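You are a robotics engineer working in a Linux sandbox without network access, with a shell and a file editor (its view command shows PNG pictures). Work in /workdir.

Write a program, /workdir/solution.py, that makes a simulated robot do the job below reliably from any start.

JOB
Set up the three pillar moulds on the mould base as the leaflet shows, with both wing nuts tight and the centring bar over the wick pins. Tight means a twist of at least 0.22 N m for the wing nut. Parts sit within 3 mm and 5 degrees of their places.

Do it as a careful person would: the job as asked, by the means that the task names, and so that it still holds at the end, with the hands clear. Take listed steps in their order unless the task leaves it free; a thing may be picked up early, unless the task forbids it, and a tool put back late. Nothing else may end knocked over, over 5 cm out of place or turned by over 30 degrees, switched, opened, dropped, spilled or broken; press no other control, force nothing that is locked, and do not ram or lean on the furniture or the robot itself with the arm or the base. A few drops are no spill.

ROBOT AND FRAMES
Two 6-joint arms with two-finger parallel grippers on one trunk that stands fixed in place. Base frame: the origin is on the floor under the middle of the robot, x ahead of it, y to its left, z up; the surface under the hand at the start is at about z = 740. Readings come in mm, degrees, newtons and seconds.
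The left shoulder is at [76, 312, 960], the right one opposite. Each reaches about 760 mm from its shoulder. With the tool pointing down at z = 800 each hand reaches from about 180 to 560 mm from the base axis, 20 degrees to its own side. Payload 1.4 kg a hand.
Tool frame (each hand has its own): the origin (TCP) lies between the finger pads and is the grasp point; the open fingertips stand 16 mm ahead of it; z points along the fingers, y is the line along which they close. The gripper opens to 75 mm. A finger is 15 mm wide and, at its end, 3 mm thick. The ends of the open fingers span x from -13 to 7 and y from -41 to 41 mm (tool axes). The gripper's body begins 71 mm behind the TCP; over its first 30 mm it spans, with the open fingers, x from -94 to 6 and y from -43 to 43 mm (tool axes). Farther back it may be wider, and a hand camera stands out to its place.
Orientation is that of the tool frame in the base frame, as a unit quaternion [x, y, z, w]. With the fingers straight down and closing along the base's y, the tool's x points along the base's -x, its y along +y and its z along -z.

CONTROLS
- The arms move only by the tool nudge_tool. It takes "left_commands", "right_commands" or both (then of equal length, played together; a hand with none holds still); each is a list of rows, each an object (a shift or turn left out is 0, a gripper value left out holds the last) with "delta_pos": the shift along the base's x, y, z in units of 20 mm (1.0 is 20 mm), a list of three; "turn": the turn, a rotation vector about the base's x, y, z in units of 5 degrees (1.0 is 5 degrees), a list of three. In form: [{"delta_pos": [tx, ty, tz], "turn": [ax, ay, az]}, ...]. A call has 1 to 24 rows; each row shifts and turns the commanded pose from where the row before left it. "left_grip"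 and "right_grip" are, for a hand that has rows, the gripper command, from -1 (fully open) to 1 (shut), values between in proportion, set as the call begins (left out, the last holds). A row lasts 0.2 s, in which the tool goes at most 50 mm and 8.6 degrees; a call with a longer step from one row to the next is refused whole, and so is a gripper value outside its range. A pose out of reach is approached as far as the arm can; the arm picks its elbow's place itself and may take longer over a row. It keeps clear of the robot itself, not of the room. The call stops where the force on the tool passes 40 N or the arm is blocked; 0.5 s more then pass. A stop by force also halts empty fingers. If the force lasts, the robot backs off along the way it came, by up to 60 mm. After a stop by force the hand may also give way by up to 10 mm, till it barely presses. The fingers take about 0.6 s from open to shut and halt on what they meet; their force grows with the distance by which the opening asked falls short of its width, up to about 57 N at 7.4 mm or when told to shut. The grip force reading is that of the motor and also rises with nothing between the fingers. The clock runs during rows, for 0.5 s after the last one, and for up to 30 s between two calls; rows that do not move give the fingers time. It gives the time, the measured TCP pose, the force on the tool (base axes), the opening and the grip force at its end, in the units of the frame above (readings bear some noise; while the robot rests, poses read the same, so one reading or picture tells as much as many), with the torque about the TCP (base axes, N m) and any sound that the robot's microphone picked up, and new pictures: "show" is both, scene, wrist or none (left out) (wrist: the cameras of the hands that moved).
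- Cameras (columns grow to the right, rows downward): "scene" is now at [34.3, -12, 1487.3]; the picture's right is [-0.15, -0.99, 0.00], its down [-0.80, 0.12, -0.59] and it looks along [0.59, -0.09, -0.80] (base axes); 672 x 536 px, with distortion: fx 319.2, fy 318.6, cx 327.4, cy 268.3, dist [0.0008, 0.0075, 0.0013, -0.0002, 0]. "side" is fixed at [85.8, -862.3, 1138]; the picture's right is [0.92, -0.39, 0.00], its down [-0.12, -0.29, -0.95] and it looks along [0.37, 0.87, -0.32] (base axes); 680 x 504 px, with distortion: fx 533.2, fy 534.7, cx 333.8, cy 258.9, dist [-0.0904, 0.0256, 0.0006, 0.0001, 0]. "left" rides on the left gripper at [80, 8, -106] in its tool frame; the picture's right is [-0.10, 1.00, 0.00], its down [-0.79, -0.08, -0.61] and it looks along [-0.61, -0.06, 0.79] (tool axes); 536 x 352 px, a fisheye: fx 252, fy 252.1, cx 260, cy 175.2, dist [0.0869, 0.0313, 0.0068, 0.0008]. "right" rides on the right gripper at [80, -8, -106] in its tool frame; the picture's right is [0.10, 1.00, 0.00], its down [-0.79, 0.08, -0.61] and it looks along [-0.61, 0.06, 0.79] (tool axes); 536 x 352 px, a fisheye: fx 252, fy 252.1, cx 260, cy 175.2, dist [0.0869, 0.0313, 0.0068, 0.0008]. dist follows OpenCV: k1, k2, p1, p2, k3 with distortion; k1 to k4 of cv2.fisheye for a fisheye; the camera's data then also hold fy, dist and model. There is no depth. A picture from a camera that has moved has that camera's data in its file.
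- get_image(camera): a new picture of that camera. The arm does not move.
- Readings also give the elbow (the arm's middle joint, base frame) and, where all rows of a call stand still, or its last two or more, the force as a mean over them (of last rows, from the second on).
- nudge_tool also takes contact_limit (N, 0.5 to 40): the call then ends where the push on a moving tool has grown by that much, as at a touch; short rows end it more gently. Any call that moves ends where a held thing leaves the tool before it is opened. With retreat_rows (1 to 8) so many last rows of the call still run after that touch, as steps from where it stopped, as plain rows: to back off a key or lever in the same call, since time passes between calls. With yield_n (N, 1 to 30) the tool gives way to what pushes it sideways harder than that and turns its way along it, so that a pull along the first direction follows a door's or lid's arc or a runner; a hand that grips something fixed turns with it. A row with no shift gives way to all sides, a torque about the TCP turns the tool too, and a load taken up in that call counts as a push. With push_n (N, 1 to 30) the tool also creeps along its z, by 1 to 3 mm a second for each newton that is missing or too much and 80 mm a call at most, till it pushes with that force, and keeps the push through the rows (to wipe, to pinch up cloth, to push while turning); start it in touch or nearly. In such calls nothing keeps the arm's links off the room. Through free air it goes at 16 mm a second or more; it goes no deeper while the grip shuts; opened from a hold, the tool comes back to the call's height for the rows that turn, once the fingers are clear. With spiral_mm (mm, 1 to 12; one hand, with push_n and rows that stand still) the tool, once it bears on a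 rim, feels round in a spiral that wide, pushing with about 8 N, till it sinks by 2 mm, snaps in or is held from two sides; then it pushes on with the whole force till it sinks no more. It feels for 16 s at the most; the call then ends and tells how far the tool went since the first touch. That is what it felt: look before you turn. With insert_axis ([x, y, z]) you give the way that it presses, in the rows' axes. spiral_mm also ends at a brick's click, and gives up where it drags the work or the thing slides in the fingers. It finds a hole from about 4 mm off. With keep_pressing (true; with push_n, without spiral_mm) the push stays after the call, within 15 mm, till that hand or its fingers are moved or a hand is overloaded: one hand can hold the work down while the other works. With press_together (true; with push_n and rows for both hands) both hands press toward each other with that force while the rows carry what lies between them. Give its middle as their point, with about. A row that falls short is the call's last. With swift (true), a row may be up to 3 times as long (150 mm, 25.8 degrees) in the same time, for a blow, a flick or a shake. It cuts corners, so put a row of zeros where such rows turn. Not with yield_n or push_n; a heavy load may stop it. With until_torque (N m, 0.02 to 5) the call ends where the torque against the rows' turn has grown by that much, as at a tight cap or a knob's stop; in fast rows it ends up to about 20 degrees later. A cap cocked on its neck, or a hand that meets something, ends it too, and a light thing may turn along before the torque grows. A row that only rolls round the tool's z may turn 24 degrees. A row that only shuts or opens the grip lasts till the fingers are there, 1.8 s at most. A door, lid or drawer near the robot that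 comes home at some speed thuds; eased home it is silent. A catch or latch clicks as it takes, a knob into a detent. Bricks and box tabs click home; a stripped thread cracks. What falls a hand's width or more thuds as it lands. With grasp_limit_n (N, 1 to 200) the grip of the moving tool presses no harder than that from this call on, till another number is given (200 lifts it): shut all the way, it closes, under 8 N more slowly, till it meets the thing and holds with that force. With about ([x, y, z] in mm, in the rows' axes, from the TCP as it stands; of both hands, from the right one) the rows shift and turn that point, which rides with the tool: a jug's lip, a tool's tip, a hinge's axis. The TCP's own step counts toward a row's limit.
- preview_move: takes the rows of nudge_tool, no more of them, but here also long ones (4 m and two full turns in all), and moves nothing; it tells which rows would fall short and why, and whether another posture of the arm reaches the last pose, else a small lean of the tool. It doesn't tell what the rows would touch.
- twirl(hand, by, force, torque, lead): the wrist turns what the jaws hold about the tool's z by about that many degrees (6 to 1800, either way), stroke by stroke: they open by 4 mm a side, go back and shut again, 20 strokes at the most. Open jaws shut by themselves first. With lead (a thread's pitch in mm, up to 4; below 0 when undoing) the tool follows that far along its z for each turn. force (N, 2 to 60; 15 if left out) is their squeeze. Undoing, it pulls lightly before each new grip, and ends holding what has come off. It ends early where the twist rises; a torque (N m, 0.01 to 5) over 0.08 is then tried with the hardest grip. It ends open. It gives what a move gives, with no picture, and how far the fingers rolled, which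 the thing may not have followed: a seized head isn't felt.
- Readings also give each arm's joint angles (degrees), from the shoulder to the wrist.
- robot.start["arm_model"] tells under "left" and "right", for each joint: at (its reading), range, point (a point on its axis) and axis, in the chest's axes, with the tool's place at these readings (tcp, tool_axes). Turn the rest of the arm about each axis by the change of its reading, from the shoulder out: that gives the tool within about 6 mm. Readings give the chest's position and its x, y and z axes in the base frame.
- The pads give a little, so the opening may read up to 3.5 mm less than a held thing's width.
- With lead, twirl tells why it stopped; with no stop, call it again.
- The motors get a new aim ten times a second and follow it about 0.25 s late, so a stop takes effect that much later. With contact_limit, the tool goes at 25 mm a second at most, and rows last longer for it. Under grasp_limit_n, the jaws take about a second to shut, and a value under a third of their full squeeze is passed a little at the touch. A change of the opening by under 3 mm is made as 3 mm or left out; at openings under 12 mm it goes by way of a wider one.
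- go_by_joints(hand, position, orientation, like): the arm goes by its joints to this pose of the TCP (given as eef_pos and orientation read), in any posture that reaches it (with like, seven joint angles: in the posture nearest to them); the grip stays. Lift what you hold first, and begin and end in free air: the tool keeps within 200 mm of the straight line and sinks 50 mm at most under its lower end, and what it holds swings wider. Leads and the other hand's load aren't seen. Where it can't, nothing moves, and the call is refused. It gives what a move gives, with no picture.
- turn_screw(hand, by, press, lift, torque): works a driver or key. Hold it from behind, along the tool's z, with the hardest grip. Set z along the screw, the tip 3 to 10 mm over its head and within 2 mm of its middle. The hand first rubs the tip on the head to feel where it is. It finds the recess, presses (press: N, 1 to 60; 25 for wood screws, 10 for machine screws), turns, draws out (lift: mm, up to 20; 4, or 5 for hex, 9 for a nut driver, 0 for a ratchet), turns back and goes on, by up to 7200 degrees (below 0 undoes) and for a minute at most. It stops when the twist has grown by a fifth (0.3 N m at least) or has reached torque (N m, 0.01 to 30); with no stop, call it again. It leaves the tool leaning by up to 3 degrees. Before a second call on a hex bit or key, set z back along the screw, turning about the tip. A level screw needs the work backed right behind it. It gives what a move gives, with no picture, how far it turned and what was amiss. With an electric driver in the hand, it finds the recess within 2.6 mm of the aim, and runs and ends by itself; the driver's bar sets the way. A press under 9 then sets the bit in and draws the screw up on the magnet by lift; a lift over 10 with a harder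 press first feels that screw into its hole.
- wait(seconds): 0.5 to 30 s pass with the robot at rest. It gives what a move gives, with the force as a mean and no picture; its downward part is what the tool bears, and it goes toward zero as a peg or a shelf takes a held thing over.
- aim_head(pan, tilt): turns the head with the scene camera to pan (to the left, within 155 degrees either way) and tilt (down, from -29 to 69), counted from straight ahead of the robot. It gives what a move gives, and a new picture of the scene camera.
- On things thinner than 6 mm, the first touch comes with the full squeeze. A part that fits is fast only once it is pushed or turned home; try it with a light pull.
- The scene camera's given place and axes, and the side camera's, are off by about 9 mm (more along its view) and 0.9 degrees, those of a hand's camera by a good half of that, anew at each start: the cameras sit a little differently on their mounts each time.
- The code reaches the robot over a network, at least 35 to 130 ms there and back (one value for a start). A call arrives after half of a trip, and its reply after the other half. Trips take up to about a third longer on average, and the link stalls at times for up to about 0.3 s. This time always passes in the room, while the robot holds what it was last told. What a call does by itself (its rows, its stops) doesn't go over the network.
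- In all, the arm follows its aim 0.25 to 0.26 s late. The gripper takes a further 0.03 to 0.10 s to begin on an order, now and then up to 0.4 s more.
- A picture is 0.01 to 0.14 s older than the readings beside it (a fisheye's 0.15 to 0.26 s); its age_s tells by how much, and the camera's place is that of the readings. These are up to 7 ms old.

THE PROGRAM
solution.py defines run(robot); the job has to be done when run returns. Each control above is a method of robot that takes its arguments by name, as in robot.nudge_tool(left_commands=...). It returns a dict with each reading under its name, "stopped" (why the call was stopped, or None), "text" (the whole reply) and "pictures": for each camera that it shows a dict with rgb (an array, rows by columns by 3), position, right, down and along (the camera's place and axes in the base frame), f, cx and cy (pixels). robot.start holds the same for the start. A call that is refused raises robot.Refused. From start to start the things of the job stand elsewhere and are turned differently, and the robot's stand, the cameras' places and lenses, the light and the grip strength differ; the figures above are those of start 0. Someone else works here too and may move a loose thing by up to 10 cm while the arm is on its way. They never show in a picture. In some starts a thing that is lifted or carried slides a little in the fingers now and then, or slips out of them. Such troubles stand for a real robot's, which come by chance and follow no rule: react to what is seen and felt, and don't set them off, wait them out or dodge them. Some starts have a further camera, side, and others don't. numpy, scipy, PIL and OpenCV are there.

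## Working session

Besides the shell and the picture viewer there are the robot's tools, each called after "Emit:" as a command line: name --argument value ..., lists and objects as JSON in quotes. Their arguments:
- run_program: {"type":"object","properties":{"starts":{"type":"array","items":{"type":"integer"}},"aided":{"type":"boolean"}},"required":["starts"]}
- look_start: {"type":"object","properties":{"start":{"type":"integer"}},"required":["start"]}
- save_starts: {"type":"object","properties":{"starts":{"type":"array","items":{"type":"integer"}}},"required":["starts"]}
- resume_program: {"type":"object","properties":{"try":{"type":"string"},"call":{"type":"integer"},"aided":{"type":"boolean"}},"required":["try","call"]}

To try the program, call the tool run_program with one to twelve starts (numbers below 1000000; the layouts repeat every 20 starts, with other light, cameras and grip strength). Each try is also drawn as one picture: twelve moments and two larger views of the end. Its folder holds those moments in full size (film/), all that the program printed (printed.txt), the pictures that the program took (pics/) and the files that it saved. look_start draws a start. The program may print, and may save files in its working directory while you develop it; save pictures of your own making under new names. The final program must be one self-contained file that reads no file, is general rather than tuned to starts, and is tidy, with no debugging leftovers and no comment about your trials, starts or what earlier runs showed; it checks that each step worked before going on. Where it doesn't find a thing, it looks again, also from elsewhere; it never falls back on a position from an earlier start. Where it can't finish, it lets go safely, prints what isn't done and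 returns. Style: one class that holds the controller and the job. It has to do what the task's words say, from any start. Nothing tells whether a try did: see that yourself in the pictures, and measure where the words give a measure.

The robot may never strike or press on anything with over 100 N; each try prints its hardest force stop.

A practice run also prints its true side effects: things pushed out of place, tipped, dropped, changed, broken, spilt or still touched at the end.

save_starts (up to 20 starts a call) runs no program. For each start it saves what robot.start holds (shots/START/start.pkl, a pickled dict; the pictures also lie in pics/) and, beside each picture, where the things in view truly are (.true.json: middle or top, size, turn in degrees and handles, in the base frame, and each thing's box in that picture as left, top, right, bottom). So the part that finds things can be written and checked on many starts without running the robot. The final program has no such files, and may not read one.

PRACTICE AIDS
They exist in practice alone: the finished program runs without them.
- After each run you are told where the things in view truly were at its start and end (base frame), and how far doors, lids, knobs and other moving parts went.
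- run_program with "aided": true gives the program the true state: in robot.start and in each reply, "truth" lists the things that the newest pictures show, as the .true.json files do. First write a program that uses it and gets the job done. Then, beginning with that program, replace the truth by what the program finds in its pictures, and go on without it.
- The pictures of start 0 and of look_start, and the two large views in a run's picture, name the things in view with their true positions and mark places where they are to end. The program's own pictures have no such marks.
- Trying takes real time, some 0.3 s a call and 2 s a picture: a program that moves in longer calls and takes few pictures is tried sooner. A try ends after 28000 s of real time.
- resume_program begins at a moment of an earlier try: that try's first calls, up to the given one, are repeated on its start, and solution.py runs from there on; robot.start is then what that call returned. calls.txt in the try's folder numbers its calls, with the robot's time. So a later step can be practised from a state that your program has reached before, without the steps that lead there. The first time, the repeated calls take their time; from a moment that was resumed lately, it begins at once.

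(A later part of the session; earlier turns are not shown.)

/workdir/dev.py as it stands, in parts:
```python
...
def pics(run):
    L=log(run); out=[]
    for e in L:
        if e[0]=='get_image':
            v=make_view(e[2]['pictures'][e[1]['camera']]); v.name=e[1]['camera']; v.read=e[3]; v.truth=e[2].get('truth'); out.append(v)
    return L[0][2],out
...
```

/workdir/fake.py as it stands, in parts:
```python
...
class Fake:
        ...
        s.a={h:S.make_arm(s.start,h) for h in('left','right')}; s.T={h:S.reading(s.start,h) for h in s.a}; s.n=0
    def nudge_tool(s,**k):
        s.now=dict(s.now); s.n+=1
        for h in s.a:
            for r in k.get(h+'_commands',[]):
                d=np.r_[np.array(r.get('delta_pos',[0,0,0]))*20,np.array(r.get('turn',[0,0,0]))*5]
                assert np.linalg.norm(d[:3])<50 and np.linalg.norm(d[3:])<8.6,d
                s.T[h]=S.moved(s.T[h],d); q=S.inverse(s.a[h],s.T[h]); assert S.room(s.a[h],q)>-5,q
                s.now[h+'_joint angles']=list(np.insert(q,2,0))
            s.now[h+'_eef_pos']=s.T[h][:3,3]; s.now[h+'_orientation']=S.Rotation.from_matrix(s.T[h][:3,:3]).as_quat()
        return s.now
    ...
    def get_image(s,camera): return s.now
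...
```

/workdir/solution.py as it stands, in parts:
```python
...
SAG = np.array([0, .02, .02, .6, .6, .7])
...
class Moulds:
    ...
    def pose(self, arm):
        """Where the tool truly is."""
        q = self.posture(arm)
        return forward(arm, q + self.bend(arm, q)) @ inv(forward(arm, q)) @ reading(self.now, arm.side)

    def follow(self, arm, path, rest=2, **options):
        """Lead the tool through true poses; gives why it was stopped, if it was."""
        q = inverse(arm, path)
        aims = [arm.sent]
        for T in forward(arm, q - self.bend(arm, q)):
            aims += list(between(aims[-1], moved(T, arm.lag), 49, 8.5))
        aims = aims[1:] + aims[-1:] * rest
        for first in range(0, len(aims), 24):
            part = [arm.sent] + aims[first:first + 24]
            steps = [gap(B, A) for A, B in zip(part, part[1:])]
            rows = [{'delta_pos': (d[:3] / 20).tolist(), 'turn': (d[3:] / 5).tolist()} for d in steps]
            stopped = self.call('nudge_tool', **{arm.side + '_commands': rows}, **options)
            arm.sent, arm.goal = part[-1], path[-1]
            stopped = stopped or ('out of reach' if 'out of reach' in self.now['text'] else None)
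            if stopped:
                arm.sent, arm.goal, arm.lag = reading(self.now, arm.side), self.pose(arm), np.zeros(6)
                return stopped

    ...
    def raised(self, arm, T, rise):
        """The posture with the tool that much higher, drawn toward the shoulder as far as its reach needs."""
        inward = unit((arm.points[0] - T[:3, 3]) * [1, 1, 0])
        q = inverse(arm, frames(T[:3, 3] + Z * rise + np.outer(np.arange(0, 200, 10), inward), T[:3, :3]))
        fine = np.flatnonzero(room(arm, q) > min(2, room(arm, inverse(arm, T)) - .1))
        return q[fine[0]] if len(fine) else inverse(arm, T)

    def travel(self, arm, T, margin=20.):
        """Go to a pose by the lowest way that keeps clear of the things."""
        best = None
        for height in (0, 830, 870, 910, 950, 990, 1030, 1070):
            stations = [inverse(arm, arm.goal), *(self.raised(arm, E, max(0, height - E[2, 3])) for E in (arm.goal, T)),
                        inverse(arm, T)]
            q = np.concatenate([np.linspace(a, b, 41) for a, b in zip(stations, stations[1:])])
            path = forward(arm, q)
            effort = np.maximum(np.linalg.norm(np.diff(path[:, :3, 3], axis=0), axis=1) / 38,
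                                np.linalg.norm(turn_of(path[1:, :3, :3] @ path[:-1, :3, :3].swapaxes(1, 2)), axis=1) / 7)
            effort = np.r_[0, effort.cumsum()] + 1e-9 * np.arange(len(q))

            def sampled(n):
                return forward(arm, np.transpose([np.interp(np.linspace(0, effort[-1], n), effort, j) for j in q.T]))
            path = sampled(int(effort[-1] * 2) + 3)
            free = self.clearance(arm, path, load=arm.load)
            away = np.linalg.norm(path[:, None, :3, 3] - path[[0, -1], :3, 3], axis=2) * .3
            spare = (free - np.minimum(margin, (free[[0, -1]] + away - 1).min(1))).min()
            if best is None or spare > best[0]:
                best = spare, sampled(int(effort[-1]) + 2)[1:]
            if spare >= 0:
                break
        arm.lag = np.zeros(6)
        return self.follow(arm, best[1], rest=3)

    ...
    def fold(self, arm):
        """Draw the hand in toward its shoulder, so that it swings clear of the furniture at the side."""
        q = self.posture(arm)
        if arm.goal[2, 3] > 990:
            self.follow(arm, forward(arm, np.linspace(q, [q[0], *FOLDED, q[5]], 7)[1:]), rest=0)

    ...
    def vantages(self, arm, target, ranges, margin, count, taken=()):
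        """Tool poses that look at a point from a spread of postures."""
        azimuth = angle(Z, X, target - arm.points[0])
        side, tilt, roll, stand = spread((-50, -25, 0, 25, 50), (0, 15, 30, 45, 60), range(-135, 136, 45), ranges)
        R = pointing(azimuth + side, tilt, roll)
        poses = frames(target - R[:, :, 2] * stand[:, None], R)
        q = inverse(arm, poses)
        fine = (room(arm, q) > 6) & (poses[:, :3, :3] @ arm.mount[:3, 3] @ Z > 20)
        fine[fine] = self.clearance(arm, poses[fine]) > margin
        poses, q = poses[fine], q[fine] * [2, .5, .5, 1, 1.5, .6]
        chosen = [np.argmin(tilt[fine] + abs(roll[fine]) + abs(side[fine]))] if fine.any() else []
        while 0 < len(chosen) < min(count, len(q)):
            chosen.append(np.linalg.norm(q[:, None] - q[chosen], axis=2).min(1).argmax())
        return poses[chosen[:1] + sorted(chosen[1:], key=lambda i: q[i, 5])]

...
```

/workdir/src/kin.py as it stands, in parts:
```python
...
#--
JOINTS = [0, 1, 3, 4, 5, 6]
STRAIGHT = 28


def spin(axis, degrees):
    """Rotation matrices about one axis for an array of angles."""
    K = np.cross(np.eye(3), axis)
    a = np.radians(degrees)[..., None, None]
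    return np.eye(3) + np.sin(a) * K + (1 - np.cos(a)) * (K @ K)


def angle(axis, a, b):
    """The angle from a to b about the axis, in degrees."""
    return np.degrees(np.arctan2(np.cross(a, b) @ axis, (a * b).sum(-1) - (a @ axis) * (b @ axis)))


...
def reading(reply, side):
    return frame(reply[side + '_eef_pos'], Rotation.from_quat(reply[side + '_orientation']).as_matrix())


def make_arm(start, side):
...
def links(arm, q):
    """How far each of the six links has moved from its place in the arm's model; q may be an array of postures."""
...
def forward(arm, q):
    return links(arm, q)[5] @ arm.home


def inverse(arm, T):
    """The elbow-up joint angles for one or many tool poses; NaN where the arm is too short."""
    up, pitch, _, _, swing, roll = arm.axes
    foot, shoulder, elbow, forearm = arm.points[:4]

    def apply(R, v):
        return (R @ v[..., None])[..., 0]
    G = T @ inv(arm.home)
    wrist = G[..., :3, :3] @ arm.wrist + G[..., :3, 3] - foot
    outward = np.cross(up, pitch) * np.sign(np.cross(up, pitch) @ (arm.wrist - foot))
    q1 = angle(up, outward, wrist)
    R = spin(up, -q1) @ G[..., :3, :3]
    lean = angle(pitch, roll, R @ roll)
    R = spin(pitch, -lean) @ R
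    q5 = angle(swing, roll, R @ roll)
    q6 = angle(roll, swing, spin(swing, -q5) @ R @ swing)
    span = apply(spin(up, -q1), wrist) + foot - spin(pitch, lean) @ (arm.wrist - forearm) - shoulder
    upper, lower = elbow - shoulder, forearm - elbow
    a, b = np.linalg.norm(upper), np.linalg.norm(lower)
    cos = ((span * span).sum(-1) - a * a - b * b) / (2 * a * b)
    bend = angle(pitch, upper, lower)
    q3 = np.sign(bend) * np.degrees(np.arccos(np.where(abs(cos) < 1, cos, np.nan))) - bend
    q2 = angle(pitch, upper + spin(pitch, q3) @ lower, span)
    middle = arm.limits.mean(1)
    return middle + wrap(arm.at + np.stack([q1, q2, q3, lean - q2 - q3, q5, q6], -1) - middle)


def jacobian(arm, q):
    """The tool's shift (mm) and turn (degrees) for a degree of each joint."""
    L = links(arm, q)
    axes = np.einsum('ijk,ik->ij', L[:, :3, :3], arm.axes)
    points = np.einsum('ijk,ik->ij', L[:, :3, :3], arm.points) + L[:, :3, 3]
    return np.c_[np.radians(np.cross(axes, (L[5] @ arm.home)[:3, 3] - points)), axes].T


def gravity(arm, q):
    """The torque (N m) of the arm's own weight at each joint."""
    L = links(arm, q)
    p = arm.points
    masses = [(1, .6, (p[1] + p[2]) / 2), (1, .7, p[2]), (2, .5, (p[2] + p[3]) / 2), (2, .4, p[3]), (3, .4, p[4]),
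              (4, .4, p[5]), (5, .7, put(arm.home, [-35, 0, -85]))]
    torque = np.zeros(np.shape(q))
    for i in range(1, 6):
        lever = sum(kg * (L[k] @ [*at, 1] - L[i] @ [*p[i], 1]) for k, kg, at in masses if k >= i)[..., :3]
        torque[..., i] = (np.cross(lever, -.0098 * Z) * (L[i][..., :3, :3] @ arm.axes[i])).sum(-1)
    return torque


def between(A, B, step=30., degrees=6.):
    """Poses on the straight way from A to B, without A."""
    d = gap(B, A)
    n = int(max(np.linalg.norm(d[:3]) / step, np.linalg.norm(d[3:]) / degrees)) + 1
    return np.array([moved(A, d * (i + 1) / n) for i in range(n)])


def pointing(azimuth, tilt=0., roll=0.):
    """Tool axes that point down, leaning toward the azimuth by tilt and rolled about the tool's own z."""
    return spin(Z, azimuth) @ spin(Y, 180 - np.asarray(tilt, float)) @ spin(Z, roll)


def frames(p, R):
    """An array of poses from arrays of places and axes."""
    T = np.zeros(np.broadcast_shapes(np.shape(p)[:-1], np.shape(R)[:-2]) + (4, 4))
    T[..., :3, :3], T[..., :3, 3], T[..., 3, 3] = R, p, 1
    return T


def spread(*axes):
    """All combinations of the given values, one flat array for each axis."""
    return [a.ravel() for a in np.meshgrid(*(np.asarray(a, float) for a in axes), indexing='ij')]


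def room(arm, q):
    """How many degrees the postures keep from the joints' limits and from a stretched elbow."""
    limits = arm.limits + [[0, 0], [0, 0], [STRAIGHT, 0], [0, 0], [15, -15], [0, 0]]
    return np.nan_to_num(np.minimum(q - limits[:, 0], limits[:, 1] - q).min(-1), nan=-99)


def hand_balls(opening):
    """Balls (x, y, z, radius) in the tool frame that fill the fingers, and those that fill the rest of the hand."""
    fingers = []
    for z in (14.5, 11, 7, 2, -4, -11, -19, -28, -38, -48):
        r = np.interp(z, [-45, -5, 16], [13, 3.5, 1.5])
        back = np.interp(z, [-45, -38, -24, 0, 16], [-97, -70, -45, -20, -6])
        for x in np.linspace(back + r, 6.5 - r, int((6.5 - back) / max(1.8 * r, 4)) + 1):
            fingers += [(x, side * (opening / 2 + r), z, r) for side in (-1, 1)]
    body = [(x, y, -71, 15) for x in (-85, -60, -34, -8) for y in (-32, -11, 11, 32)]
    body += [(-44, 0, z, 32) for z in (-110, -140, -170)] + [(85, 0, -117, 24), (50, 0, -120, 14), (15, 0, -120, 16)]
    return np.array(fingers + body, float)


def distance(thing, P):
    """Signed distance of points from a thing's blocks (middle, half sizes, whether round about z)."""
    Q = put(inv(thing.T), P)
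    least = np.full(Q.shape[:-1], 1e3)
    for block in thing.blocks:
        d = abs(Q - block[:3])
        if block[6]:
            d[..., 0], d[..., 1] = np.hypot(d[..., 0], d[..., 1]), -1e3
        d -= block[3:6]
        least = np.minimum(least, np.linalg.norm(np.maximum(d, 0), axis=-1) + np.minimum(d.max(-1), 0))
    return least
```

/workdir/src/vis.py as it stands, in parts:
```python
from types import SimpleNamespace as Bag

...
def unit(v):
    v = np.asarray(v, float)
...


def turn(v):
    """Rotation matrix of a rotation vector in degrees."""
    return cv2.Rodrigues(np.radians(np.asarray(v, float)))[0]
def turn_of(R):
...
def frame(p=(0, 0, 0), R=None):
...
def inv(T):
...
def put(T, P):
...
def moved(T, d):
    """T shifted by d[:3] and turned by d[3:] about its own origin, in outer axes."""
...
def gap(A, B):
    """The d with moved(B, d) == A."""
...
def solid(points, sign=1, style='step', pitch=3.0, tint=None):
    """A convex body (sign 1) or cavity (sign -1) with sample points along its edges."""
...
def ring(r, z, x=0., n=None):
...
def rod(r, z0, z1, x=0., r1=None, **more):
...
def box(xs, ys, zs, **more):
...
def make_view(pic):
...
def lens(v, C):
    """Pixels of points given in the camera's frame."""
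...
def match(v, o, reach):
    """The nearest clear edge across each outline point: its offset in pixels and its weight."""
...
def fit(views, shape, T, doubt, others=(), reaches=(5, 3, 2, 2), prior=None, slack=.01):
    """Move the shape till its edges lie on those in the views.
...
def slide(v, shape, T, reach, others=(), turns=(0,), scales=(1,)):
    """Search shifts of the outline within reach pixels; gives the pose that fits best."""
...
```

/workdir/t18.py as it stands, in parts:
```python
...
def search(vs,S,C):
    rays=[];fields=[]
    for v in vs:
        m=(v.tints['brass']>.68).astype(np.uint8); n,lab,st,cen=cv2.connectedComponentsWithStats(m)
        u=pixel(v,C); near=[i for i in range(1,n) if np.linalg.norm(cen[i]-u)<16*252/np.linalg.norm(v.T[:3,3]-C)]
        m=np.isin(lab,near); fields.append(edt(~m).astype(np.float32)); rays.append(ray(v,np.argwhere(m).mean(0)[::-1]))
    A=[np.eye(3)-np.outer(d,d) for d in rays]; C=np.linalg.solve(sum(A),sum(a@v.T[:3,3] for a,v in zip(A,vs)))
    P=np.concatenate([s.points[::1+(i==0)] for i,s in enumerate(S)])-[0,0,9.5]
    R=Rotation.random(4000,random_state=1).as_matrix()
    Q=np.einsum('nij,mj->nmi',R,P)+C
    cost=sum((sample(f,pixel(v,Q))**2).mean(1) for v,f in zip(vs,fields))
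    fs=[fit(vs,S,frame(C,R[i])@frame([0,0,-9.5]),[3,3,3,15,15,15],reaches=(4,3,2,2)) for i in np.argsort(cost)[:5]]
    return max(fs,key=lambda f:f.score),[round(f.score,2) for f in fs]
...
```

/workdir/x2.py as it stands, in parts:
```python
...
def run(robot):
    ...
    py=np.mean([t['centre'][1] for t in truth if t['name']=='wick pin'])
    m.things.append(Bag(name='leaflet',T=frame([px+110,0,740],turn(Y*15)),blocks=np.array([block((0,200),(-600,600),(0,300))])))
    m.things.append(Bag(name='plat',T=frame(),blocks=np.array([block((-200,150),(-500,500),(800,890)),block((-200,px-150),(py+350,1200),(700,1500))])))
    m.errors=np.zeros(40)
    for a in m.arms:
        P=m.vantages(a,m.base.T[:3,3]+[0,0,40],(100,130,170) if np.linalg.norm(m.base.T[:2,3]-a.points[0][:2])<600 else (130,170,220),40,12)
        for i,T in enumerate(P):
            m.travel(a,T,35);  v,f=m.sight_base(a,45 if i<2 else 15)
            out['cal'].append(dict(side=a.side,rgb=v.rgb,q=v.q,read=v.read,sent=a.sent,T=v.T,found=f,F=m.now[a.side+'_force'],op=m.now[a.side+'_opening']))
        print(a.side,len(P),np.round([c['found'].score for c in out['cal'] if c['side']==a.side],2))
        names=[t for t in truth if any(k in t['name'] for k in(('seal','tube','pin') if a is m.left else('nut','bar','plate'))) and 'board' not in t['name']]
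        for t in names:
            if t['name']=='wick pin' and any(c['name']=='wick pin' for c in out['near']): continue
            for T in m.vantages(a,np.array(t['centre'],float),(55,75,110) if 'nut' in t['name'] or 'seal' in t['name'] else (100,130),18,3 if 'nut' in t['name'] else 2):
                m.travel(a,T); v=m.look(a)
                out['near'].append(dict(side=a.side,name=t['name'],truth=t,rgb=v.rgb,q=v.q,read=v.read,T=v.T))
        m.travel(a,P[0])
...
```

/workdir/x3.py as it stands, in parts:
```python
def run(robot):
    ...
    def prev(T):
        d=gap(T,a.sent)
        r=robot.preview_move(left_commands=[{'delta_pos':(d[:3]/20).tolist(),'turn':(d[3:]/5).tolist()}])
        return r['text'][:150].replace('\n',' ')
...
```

```bash
cd /workdir; python - <<'E'
import re
t=open('src/kin.py').read()
t=t.replace('"""The elbow-up joint angles for one or many tool poses; NaN where the arm is too short."""','"""The elbow-up joint angles for one or many tool poses; the elbow is straight where the arm is too short."""')
t=t.replace("np.arccos(np.where(abs(cos) < 1, cos, np.nan))","np.arccos(np.clip(cos, -1, 1))")
t=t.replace('''    limits = arm.limits + [[0, 0], [0, 0], [STRAIGHT, 0], [0, 0], [15, -15], [0, 0]]
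    return np.nan_to_num(np.minimum(q - limits[:, 0], limits[:, 1] - q).min(-1), nan=-99)''','''    limits = arm.limits + [[0, 0], [0, 0], [26, -18], [0, 0], [15, -15], [0, 0]]
    return np.minimum(q - limits[:, 0], limits[:, 1] - q).min(-1)''')
t=t.replace("STRAIGHT = 28\n","")
a=t.index('def jacobian'); b=t.index('def gravity')
t=t[:a]+t[b:]
t=t.replace('''def between(''','''def set_errors(arm, errors):
    """Take on the errors of the camera's mount, the joints' zeros, their sag and the arm's foot."""
    mount, arm.offset, sag, foot = errors
    arm.mount = arm.given @ frame(mount[:3], turn(mount[3:]))
    arm.sag = SAG + sag
    arm.foot = frame(arm.points[0] + foot[:3], turn(foot[3:] - .9 * Y)) @ frame(-arm.points[0])


def carried(arm, q, play=0):
    """Where the tool truly is at these joint readings."""
    return arm.foot @ forward(arm, q + play + arm.offset + arm.sag * gravity(arm, q))


def joints(arm, T):
    """The joint readings at which the tool truly is at these poses."""
    q = inverse(arm, inv(arm.foot) @ T)
    return q - arm.offset - arm.sag * gravity(arm, q)


def between(''')
t=t.replace("JOINTS = [0, 1, 3, 4, 5, 6]\n","JOINTS = [0, 1, 3, 4, 5, 6]\nSAG = np.array([0, .03, .03, .3, .75, .5])\n")
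a=t.index('def hand_balls'); b=t.index('def distance')
t=t[:a]+'''@lru_cache
def hand_balls(opening):
    """Balls (x, y, z, radius) in the tool frame that fill the hand, the more amply the farther from its tips."""
    balls = []
    for z in (14.5, 11, 7, 2, -4, -11, -19, -28, -38, -48):
        r = np.interp(z, [-45, -5, 16], [13, 3.5, 1.5])
        back = np.interp(z, [-45, -38, -24, 0, 16], [-97, -70, -42, -21, -7.6])
        for x in np.linspace(back + r, 6.5 - r, int((6.5 - back) / max(1.8 * r, 4)) + 1):
            balls += [(x, side * (opening / 2 + r), z, r) for side in (-1, 1)]
    balls += [(x, y, -60, 15) for x in (-82, -58, -33, -8) for y in (-32, -11, 11, 32)]
    balls += [(x, y, -84, 15) for x in (-82, -45, -8) for y in (-30, 0, 30)]
    balls += [(-44, 0, z, 32) for z in (-110, -140, -170)] + [(85, 0, -117, 26), (50, 0, -120, 14), (15, 0, -120, 16)]
    balls = np.array(balls, float)
    balls[:, 3] += .03 * (14.5 - balls[:, 2])
    return balls


'''+t[b:]
open('src/kin.py','w').write(t)
t=open('src/vis.py').read()
t=t.replace("from types import","from functools import lru_cache\nfrom types import")
open('src/vis.py','w').write(t)
E
cat > src/shapes.py <<'E'
from kin import *
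#--
TABLE, BOARD = 740., 749.
SIZES = {'large': (60, 28.5), 'medium': (0, 24.5), 'small': (-60, 20.5)}
POST, DECK, FLOOR, SHOULDER, STUD = 106., 20., 17., 101.8, 116.
SEAL_FLOOR, PIN_FOOT = 21., 6.
ROUND = frames(np.zeros(3), spin(Z, np.arange(0, 360, 15)))


def block(xs, ys, zs):
    return [np.mean(xs), np.mean(ys), np.mean(zs), np.ptp(xs) / 2, np.ptp(ys) / 2, np.ptp(zs) / 2, 0]


def drum(r, z0, z1, x=0.):
    return [x, 0, (z0 + z1) / 2, r, r, (z1 - z0) / 2, 1]


def make_thing(kind, shape, blocks, **more):
    return Bag(**{'kind': kind, 'name': kind, 'shape': shape, 'blocks': np.array(blocks, float), 'T': None,
                  'seat': None, **more})


def grasp(at, tilt, width, yaw=0., pad=(-2, 0, 5), cost=0.):
    """A way to hold a part: the pads' point lies at a point of the part, the tool leans about its closing line."""
    R = pointing(yaw, tilt)
    return Bag(T=frame(at - R @ pad, R), pad=np.array(pad, float), width=width, cost=cost + (tilt / 40) ** 2)


def tip_grasp(at, tilt, width, yaw=0., cost=0.):
    """A grasp with the very tips, whose lowest corner comes down to the point's height."""
    x = np.interp(tilt, [-40, 0, 40], [-6.5, -1, 5.5])
    lift = max((6.5 - x) * np.sin(np.radians(tilt)), (-7.6 - x) * np.sin(np.radians(tilt)))
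    return grasp(at + Z * lift, tilt, width, yaw, (x, 0, 16), cost)


def make_base():
    shape = [box((-120, 120), (-41.8, 41.8), (0, DECK))]
    blocks = [block((-120, 120), (-42, 42), (0, DECK))]
    for x, r in SIZES.values():
        shape += [rod(r + 1.1, 16.75, DECK, x, sign=-1, style=None), rod(r + 1.1, 18.74, 18.75, x, sign=0, style='line'),
                  rod(2.3, 6, 16.75, x, sign=-1, style='top')]
    for x in (-POST, POST):
        shape += [rod(8.75, DECK, SHOULDER, x), rod(3.8, SHOULDER, 113.5, x)]
        blocks += [drum(9, DECK, SHOULDER, x), drum(4, SHOULDER, STUD, x)]
    return make_thing('base', shape, blocks)


def make_board(name, *ledges):
    sides = [((-130, 130), (-110, 110), (0, 9)), *ledges]
    return make_thing('board', [box(*s, pitch=6) for s in sides], [block(*s) for s in sides], name=name)


def make_seal(size):
    x, r = SIZES[size]
    shape = [rod(r, 0, 13, tint='red'), rod(2.4, 0, 4, sign=-1, style=None), rod(r - 3.2, 4, 13, sign=-1, style=None)]
    return make_thing('seal', shape, [drum(r, 0, 13)], name=size + ' seal', home=frame([x, 0, FLOOR]), same=ROUND,
                      grasps=[tip_grasp(Z * 5., tilt, 2 * r) for tilt in (-25, -12, 0, 12, 24, 36, 46)], rise=4, force=6)


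def make_pin(size):
    shape = [rod(2, 0, 126)]
    return make_thing('pin', shape, [drum(2, 0, 126)], name=size + ' wick pin', home=frame([SIZES[size][0], 0, PIN_FOOT]),
                      same=ROUND, grasps=[grasp(Z * 98, tilt, 4) for tilt in range(-36, 73, 12)], rise=26, force=40)


def make_tube(size):
    x, r = SIZES[size]
    shape = [rod(r - 4, 0, 80, style='limb'), rod(r - 5.5, 0, 80, sign=-1)]
    same = np.r_[ROUND, ROUND @ frame(Z * 80, turn(X * 180))]
    return make_thing('tube', shape, [drum(r - 4, 0, 80)], name=size + ' tube', home=frame([x, 0, SEAL_FLOOR]), same=same,
                      grasps=[grasp(Z * 67, tilt, 2 * r - 8) for tilt in range(-48, 85, 12)], rise=116, force=15)


def make_plate():
    shape = [box((-118, 118), (-28, 28), (0, 6), tint='blue')]
    shape += [rod(r - 6.5, 0, 6, x, sign=-1, tint='blue') for x, r in SIZES.values()]
    shape += [rod(4.5, 0, 6, x, sign=-1, tint='blue') for x in (-POST, POST)]
    grasps = [tip_grasp(np.array([x, 0, -4.]), tilt, 56, yaw, cost=(x / 25) ** 2)
              for x in (-25, 0, 25) for tilt in (-15, 0, 15, 30) for yaw in (0, 180)]
    return make_thing('plate', shape, [block((-118, 118), (-28, 28), (0, 6))], name='clamp plate',
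                      home=frame(Z * SHOULDER), same=np.eye(4)[None], grasps=grasps, rise=36, force=40)


def make_bar():
    shape = [box((-76, 76), (-8, 8), (0, 12), pitch=2)]
    for x, _ in SIZES.values():
        shape += [rod(2.4, 9.4, 12, x, r1=4.5, sign=-1, style='top'), rod(2.4, 0, 9.4, x, sign=-1, style=None)]
    grasps = [tip_grasp(np.array([x, 0, 2.5]), tilt, 16, cost=(x / 40) ** 2) for x in (-30, 0, 30) for tilt in (-15, 0, 15, 30, 42)]
    return make_thing('bar', shape, [block((-76, 76), (-8, 8), (0, 12))], name='centring bar',
                      home=frame(Z * (SHOULDER + 6)), same=ROUND[::12], grasps=grasps, rise=30, force=20)


def make_nut(x):
    wing = [(7.5, 0), (14.8, 5.1), (19.7, 12), (19.1, 18.8), (13, 20), (8, 17.5), (5.4, 9.6)]
    shape = [solid(np.r_[ring(7.5, 0, n=24), ring(6.1, 10, n=24)], tint='brass', pitch=1.5)]
    shape += [solid([(side * a, y, z) for a, z in wing for y in (-1.4, 1.4)], tint='brass', pitch=1.5) for side in (-1, 1)]
    grasps = [tip_grasp(Z * 6., tilt, 39, 90) for tilt in (-24, -12, 0, 12, 24, 36)]
    return make_thing('nut', shape, [drum(7.5, 0, 10), block((-19.7, 19.7), (-1.5, 1.5), (3, 20))],
                      name='wing nut', home=frame([x, 0, STUD]), same=ROUND[::12], grasps=grasps, rise=6, force=20)
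E
cat > src/ctl.py <<'E'
from shapes import *
#--
ERROR_SPREAD = np.array([[5, 5, 12, .8, .8, .8], [.7, .7, .7, 2.5, 2, 2.5], [.1, .04, .04, .25, .3, .3], [8, 8, 3, .5, .4, .1]])
PLAY = np.array([.1, 0, 0, 0, 0, .07])
FOLDED = [-28, 123, 82, 90]
BACK = 45.


class Setback(Exception):
    """A step has not worked."""


class Moulds:
    def __init__(self, robot):
        self.robot, self.now = robot, robot.start
        self.arms = self.left, self.right = [make_arm(robot.start, side) for side in ('left', 'right')]
        for arm in self.arms:
            arm.given = inv(reading(self.now, arm.side)) @ make_view(robot.start['pictures'][arm.side]).T
            arm.q, arm.play = np.array(self.now[arm.side + '_joint angles'])[JOINTS], np.zeros(6)
            arm.opening, arm.held, arm.sights, arm.marks = 75., None, [], []
            set_errors(arm, np.zeros((4, 6)))
        self.errors = np.zeros(52)
        self.base, self.plate, self.bar = make_base(), make_plate(), make_bar()
        self.boards = [make_board('seal board', ((80, 106), (-95, 95), (9, 31))),
                       make_board('clamp board', *[((x - 3.8, x + 3.8), (-106, 2), (9, 18)) for x in (-60.4, 60.4)])]
        self.seals, self.pins, self.tubes = ([make(size) for size in SIZES] for make in (make_seal, make_pin, make_tube))
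        self.nuts = [make_nut(x) for x in (-POST, POST)]
        self.parts = [*self.seals, *self.pins, *self.tubes, self.plate, *self.nuts, self.bar]
        self.things = [self.base, *self.boards, *self.parts]

    # Moving

    def call(self, name, **arguments):
        self.now = getattr(self.robot, name)(**arguments)
        for arm in self.arms:
            q = np.array(self.now[arm.side + '_joint angles'])[JOINTS]
            arm.q, arm.play = q, np.clip(arm.play + arm.q - q, -PLAY, PLAY)
        return self.now['stopped'] or ('out of reach' if 'out of reach' in self.now['text'] else None)

    def pose(self, arm):
        """Where the tool truly is."""
        return carried(arm, arm.q, arm.play) @ inv(forward(arm, arm.q)) @ reading(self.now, arm.side)

    def follow(self, arm, path, rest=2, **options):
        """Lead the tool from where it is through the poses; gives why it was stopped, if it was."""
        stations = forward(arm, joints(arm, np.r_[[self.pose(arm)], path]))
        aims = [stations[0]]
        for T in stations[1:]:
            aims += list(between(aims[-1], T, 49, 8.5))
        steps = [gap(B, A) for A, B in zip(aims, aims[1:])] + [np.zeros(6)] * rest
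        for first in range(0, len(steps), 24):
            rows = [{'delta_pos': (d[:3] / 20).tolist(), 'turn': (d[3:] / 5).tolist()} for d in steps[first:first + 24]]
            stopped = self.call('nudge_tool', **{arm.side + '_commands': rows}, **options)
            if arm.held and self.now[arm.side + '_opening'] < arm.held.width - 3:
                raise Setback('it slipped out of the fingers')
            if stopped:
                return stopped

    def line(self, arm, T, step=20., **options):
        return self.follow(arm, between(self.pose(arm), T, step), **options)

    def settle(self, arm, T, within=1., tries=4, point=(0, 0, 0)):
        """Go to a pose near by, and make up for the joints' softness till the tool's point is there."""
        for _ in range(tries):
            at = self.pose(arm)
            if np.linalg.norm(put(T, point) - put(at, point)) < within and np.linalg.norm(gap(T, at)[3:]) < within:
                break
            self.line(arm, T)

    def grip(self, arm, opening, force=200):
        arm.opening = float(round(opening))
        self.call('nudge_tool', **{arm.side + '_commands': [{}], arm.side + '_grip': 1 - arm.opening / 37.5}, grasp_limit_n=force)
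        return self.now[arm.side + '_opening']

    def clearance(self, arm, poses, opening=None, skip=None):
        """The least distance of the hand, and of what it holds, from the things around, for each pose."""
        balls = hand_balls(arm.opening if opening is None else opening)
        if arm.held:
            skip = arm.held.part
            edges = put(arm.held.T, np.concatenate([s.edges[::5, :3] for s in skip.shape if s.sign > 0]))
            balls = np.r_[balls, np.insert(edges[::1 + len(edges) // 150], 3, 1, axis=1)]
        P = np.einsum('nij,mj->nmi', poses[:, :3, :3], balls[:, :3]) + poses[:, None, :3, 3]
        motor = [[*(arm.wrist + (arm.points[4] - arm.wrist) * k), 1] for k in (1, 1.7)]
        P = np.concatenate([P, (links(arm, inverse(arm, poses))[3] @ np.transpose(motor))[:, :3].swapaxes(1, 2)], 1)
        radius = np.r_[balls[:, 3], 40, 40]
        least = (P[..., 2] - TABLE - radius).min(1)
        for thing in self.things:
            if thing.T is not None and thing is not skip:
                near = distance(thing, put(frame(), P[:, -3:].mean(1) + poses[:, :3, 3]) / 2) < 220
                if near.any():
                    least[near] = np.minimum(least[near], (distance(thing, P[near]) - radius).min(1))
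        return least

    def raised(self, arm, T, rise):
        """The posture with the tool that much higher, drawn toward the shoulder as far as its reach needs."""
        inward = unit((arm.points[0] - T[:3, 3]) * [1, 1, 0])
        q = joints(arm, frames(T[:3, 3] + Z * rise + np.outer(np.arange(0, 200, 10), inward), T[:3, :3]))
        fine = np.flatnonzero(room(arm, q) > min(2, room(arm, joints(arm, T)) - .1))
        return q[fine[0]] if len(fine) else joints(arm, T)

    def travel(self, arm, T, margin=20.):
        """Go to a pose by the lowest way that keeps clear of the things."""
        best, ends = None, (self.pose(arm), T)
        for height in (0, 830, 870, 910, 950, 990, 1030, 1070):
            stations = [joints(arm, ends[0]), *(self.raised(arm, E, max(0, height - E[2, 3])) for E in ends), joints(arm, T)]
            q = np.concatenate([np.linspace(a, b, 41) for a, b in zip(stations, stations[1:])])
            path = carried(arm, q)
            effort = np.maximum(np.linalg.norm(np.diff(path[:, :3, 3], axis=0), axis=1) / 38,
                                np.linalg.norm(turn_of(path[1:, :3, :3] @ path[:-1, :3, :3].swapaxes(1, 2)), axis=1) / 7)
            effort = np.r_[0, effort.cumsum()] + 1e-9 * np.arange(len(q))

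            def sampled(n):
                return carried(arm, np.transpose([np.interp(np.linspace(0, effort[-1], n), effort, j) for j in q.T]))
            path = sampled(int(effort[-1] * 3) + 3)
            free = self.clearance(arm, path)
            away = np.linalg.norm(path[:, None, :3, 3] - path[[0, -1], :3, 3], axis=2) * .3
            spare = (free - np.minimum(margin, (free[[0, -1]] + away - 1).min(1))).min()
            if best is None or spare > best[0]:
                best = spare, sampled(int(effort[-1]) + 2)[1:]
            if spare >= 0:
                break
        return self.follow(arm, best[1], rest=3)

    def park(self, arm):
        self.travel(arm, carried(arm, np.array([0 if arm is self.left else -60, *FOLDED, 0.])))

    def fold(self, arm):
        """Draw the hand in toward its shoulder, so that it swings clear of the furniture at the side."""
        self.follow(arm, carried(arm, np.linspace(arm.q, [arm.q[0], *FOLDED, arm.q[5]], 7)[1:]), rest=0)

    # Seeing

    def look(self, arm):
        v = make_view(self.robot.get_image(camera=arm.side)['pictures'][arm.side])
        v.tool = self.pose(arm)
        v.T = v.tool @ arm.mount
        return v

    def vantages(self, arm, target, ranges, margin, count):
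        """Tool poses that look at a point from a spread of postures."""
        azimuth = angle(Z, X, target - arm.points[0])
        side, tilt, roll, stand = spread((-50, -25, 0, 25, 50), (0, 15, 30, 45, 60), range(-135, 136, 45), ranges)
        R = pointing(azimuth + side, tilt, roll)
        poses = frames(target - R[:, :, 2] * stand[:, None], R)
        q = joints(arm, poses)
        fine = (room(arm, q) > 6) & (poses[:, :3, :3] @ arm.mount[:3, 3] @ Z > 20)
        fine[fine] = self.clearance(arm, poses[fine]) > margin
        poses, q = poses[fine], q[fine] * [2, .5, .5, 1, 1.5, .6]
        chosen = [np.argmin(tilt[fine] + abs(roll[fine]) + abs(side[fine]))] if fine.any() else []
        while 0 < len(chosen) < min(count, len(q)):
            chosen.append(np.linalg.norm(q[:, None] - q[chosen], axis=2).min(1).argmax())
        return poses[chosen[:1] + sorted(chosen[1:], key=lambda i: q[i, 5])]

    def adjust(self, guess):
        """Fit the arms' errors and the base's place to all sights of the base and of the fingers."""
        def misses(x):
            self.base.T = moved(guess, np.r_[x[:3], 0, 0, x[3]])
            out = [x[:4] / [20, 20, .3, 5]]
            for arm, errors in zip(self.arms, x[4:].reshape(2, 4, 6)):
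                set_errors(arm, errors)
                out.append((errors / ERROR_SPREAD).ravel())
                if arm.sights:
                    tools = carried(arm, np.array([s.q for s in arm.sights]), np.array([s.play for s in arm.sights]))
                    out += [s.weight @ gap(T @ s.rest @ arm.mount @ s.base, self.base.T) for s, T in zip(arm.sights, tools)]
                out += [((lens(m.view, put(inv(arm.mount), m.P)) - m.uv) * m.normal).sum(1) * m.weight for m in arm.marks]
            return np.concatenate(out)
        self.errors = least_squares(misses, self.errors, loss='soft_l1', f_scale=2, max_nfev=6).x
        return misses(self.errors)

    def sight_base(self, arm, reach):
        v = self.look(arm)
        T = slide(v, self.base.shape, self.base.T, reach, turns=(-4, 0, 4), scales=(.93, .97, 1.02))
        found = fit([v], self.base.shape, T, [20] * 3 + [5] * 3, reaches=(6, 5, 3, 2, 2))
        if found.score > .5 and found.seen > 300:
            doubt = 4 * np.linalg.inv(found.info) + np.diag([.4, .4, .4, .12, .12, .15]) ** 2
            arm.sights.append(Bag(q=arm.q, play=arm.play, rest=inv(forward(arm, arm.q)) @ reading(self.now, arm.side),
                                  base=inv(v.T) @ found.T, weight=np.linalg.cholesky(np.linalg.inv(doubt)).T))
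        return v

    def mark_fingers(self, arm, v, opening, reach):
        """Where the view shows the edges of the fingers."""
        corners = np.array([(6.5, 17.5, -36), (6.5, 7.05, -11), (6.5, 2.2, 16), (6.5, 0, 16), (-7.6, 0, 16), (-20.8, 0, 0),
                            (-34.7, 0, -24)]) + Y * (opening / 2 + .5)
        P, along = np.concatenate([
            [np.linspace(a, b, 2 * n + 1)[1::2], np.tile(unit(b - a), (n, 1))]
            for i, n in ((0, 14), (1, 10), (2, 3), (4, 9), (5, 10)) for a, b in (corners[i:i + 2], corners[i:i + 2] * [1, -1, 1])], 1)
        uv = lens(v, put(inv(arm.mount), P))
        normal = unit((lens(v, put(inv(arm.mount), P + along / 10)) - uv)[:, ::-1] * [1, -1])
        offset, weight = match(v, Bag(uv=uv, normal=normal, line=np.zeros(len(P), bool), tint=None), reach)
        return Bag(view=v, P=P, uv=uv + normal * offset[:, None], normal=normal, weight=weight * 2 / reach)

    def calibrate(self):
        """Look at the base from many postures of each arm, and learn how the arms and cameras truly sit."""
        guess = self.base.T
        for arm in self.arms:
            far = np.linalg.norm(guess[:2, 3] - arm.points[0, :2]) > 600
            views = []
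            for T in self.vantages(arm, guess[:3, 3] + 40 * Z, (130, 170, 220) if far else (100, 130, 170), 40, 12):
                self.travel(arm, T, 35)
                views.append(self.sight_base(arm, 45 if len(arm.sights) < 2 else 15))
                self.adjust(guess)
            fingers = make_view({**self.robot.start['pictures'][arm.side],
                                 'rgb': np.percentile([v.rgb for v in views], 75, axis=0).astype(np.uint8)})
            for reach in (10, 6, 4, 2, 2):
                arm.marks = [self.mark_fingers(arm, fingers, 75, reach)]
                self.adjust(guess)
            self.park(arm)
E
```

```text
(no output)
```

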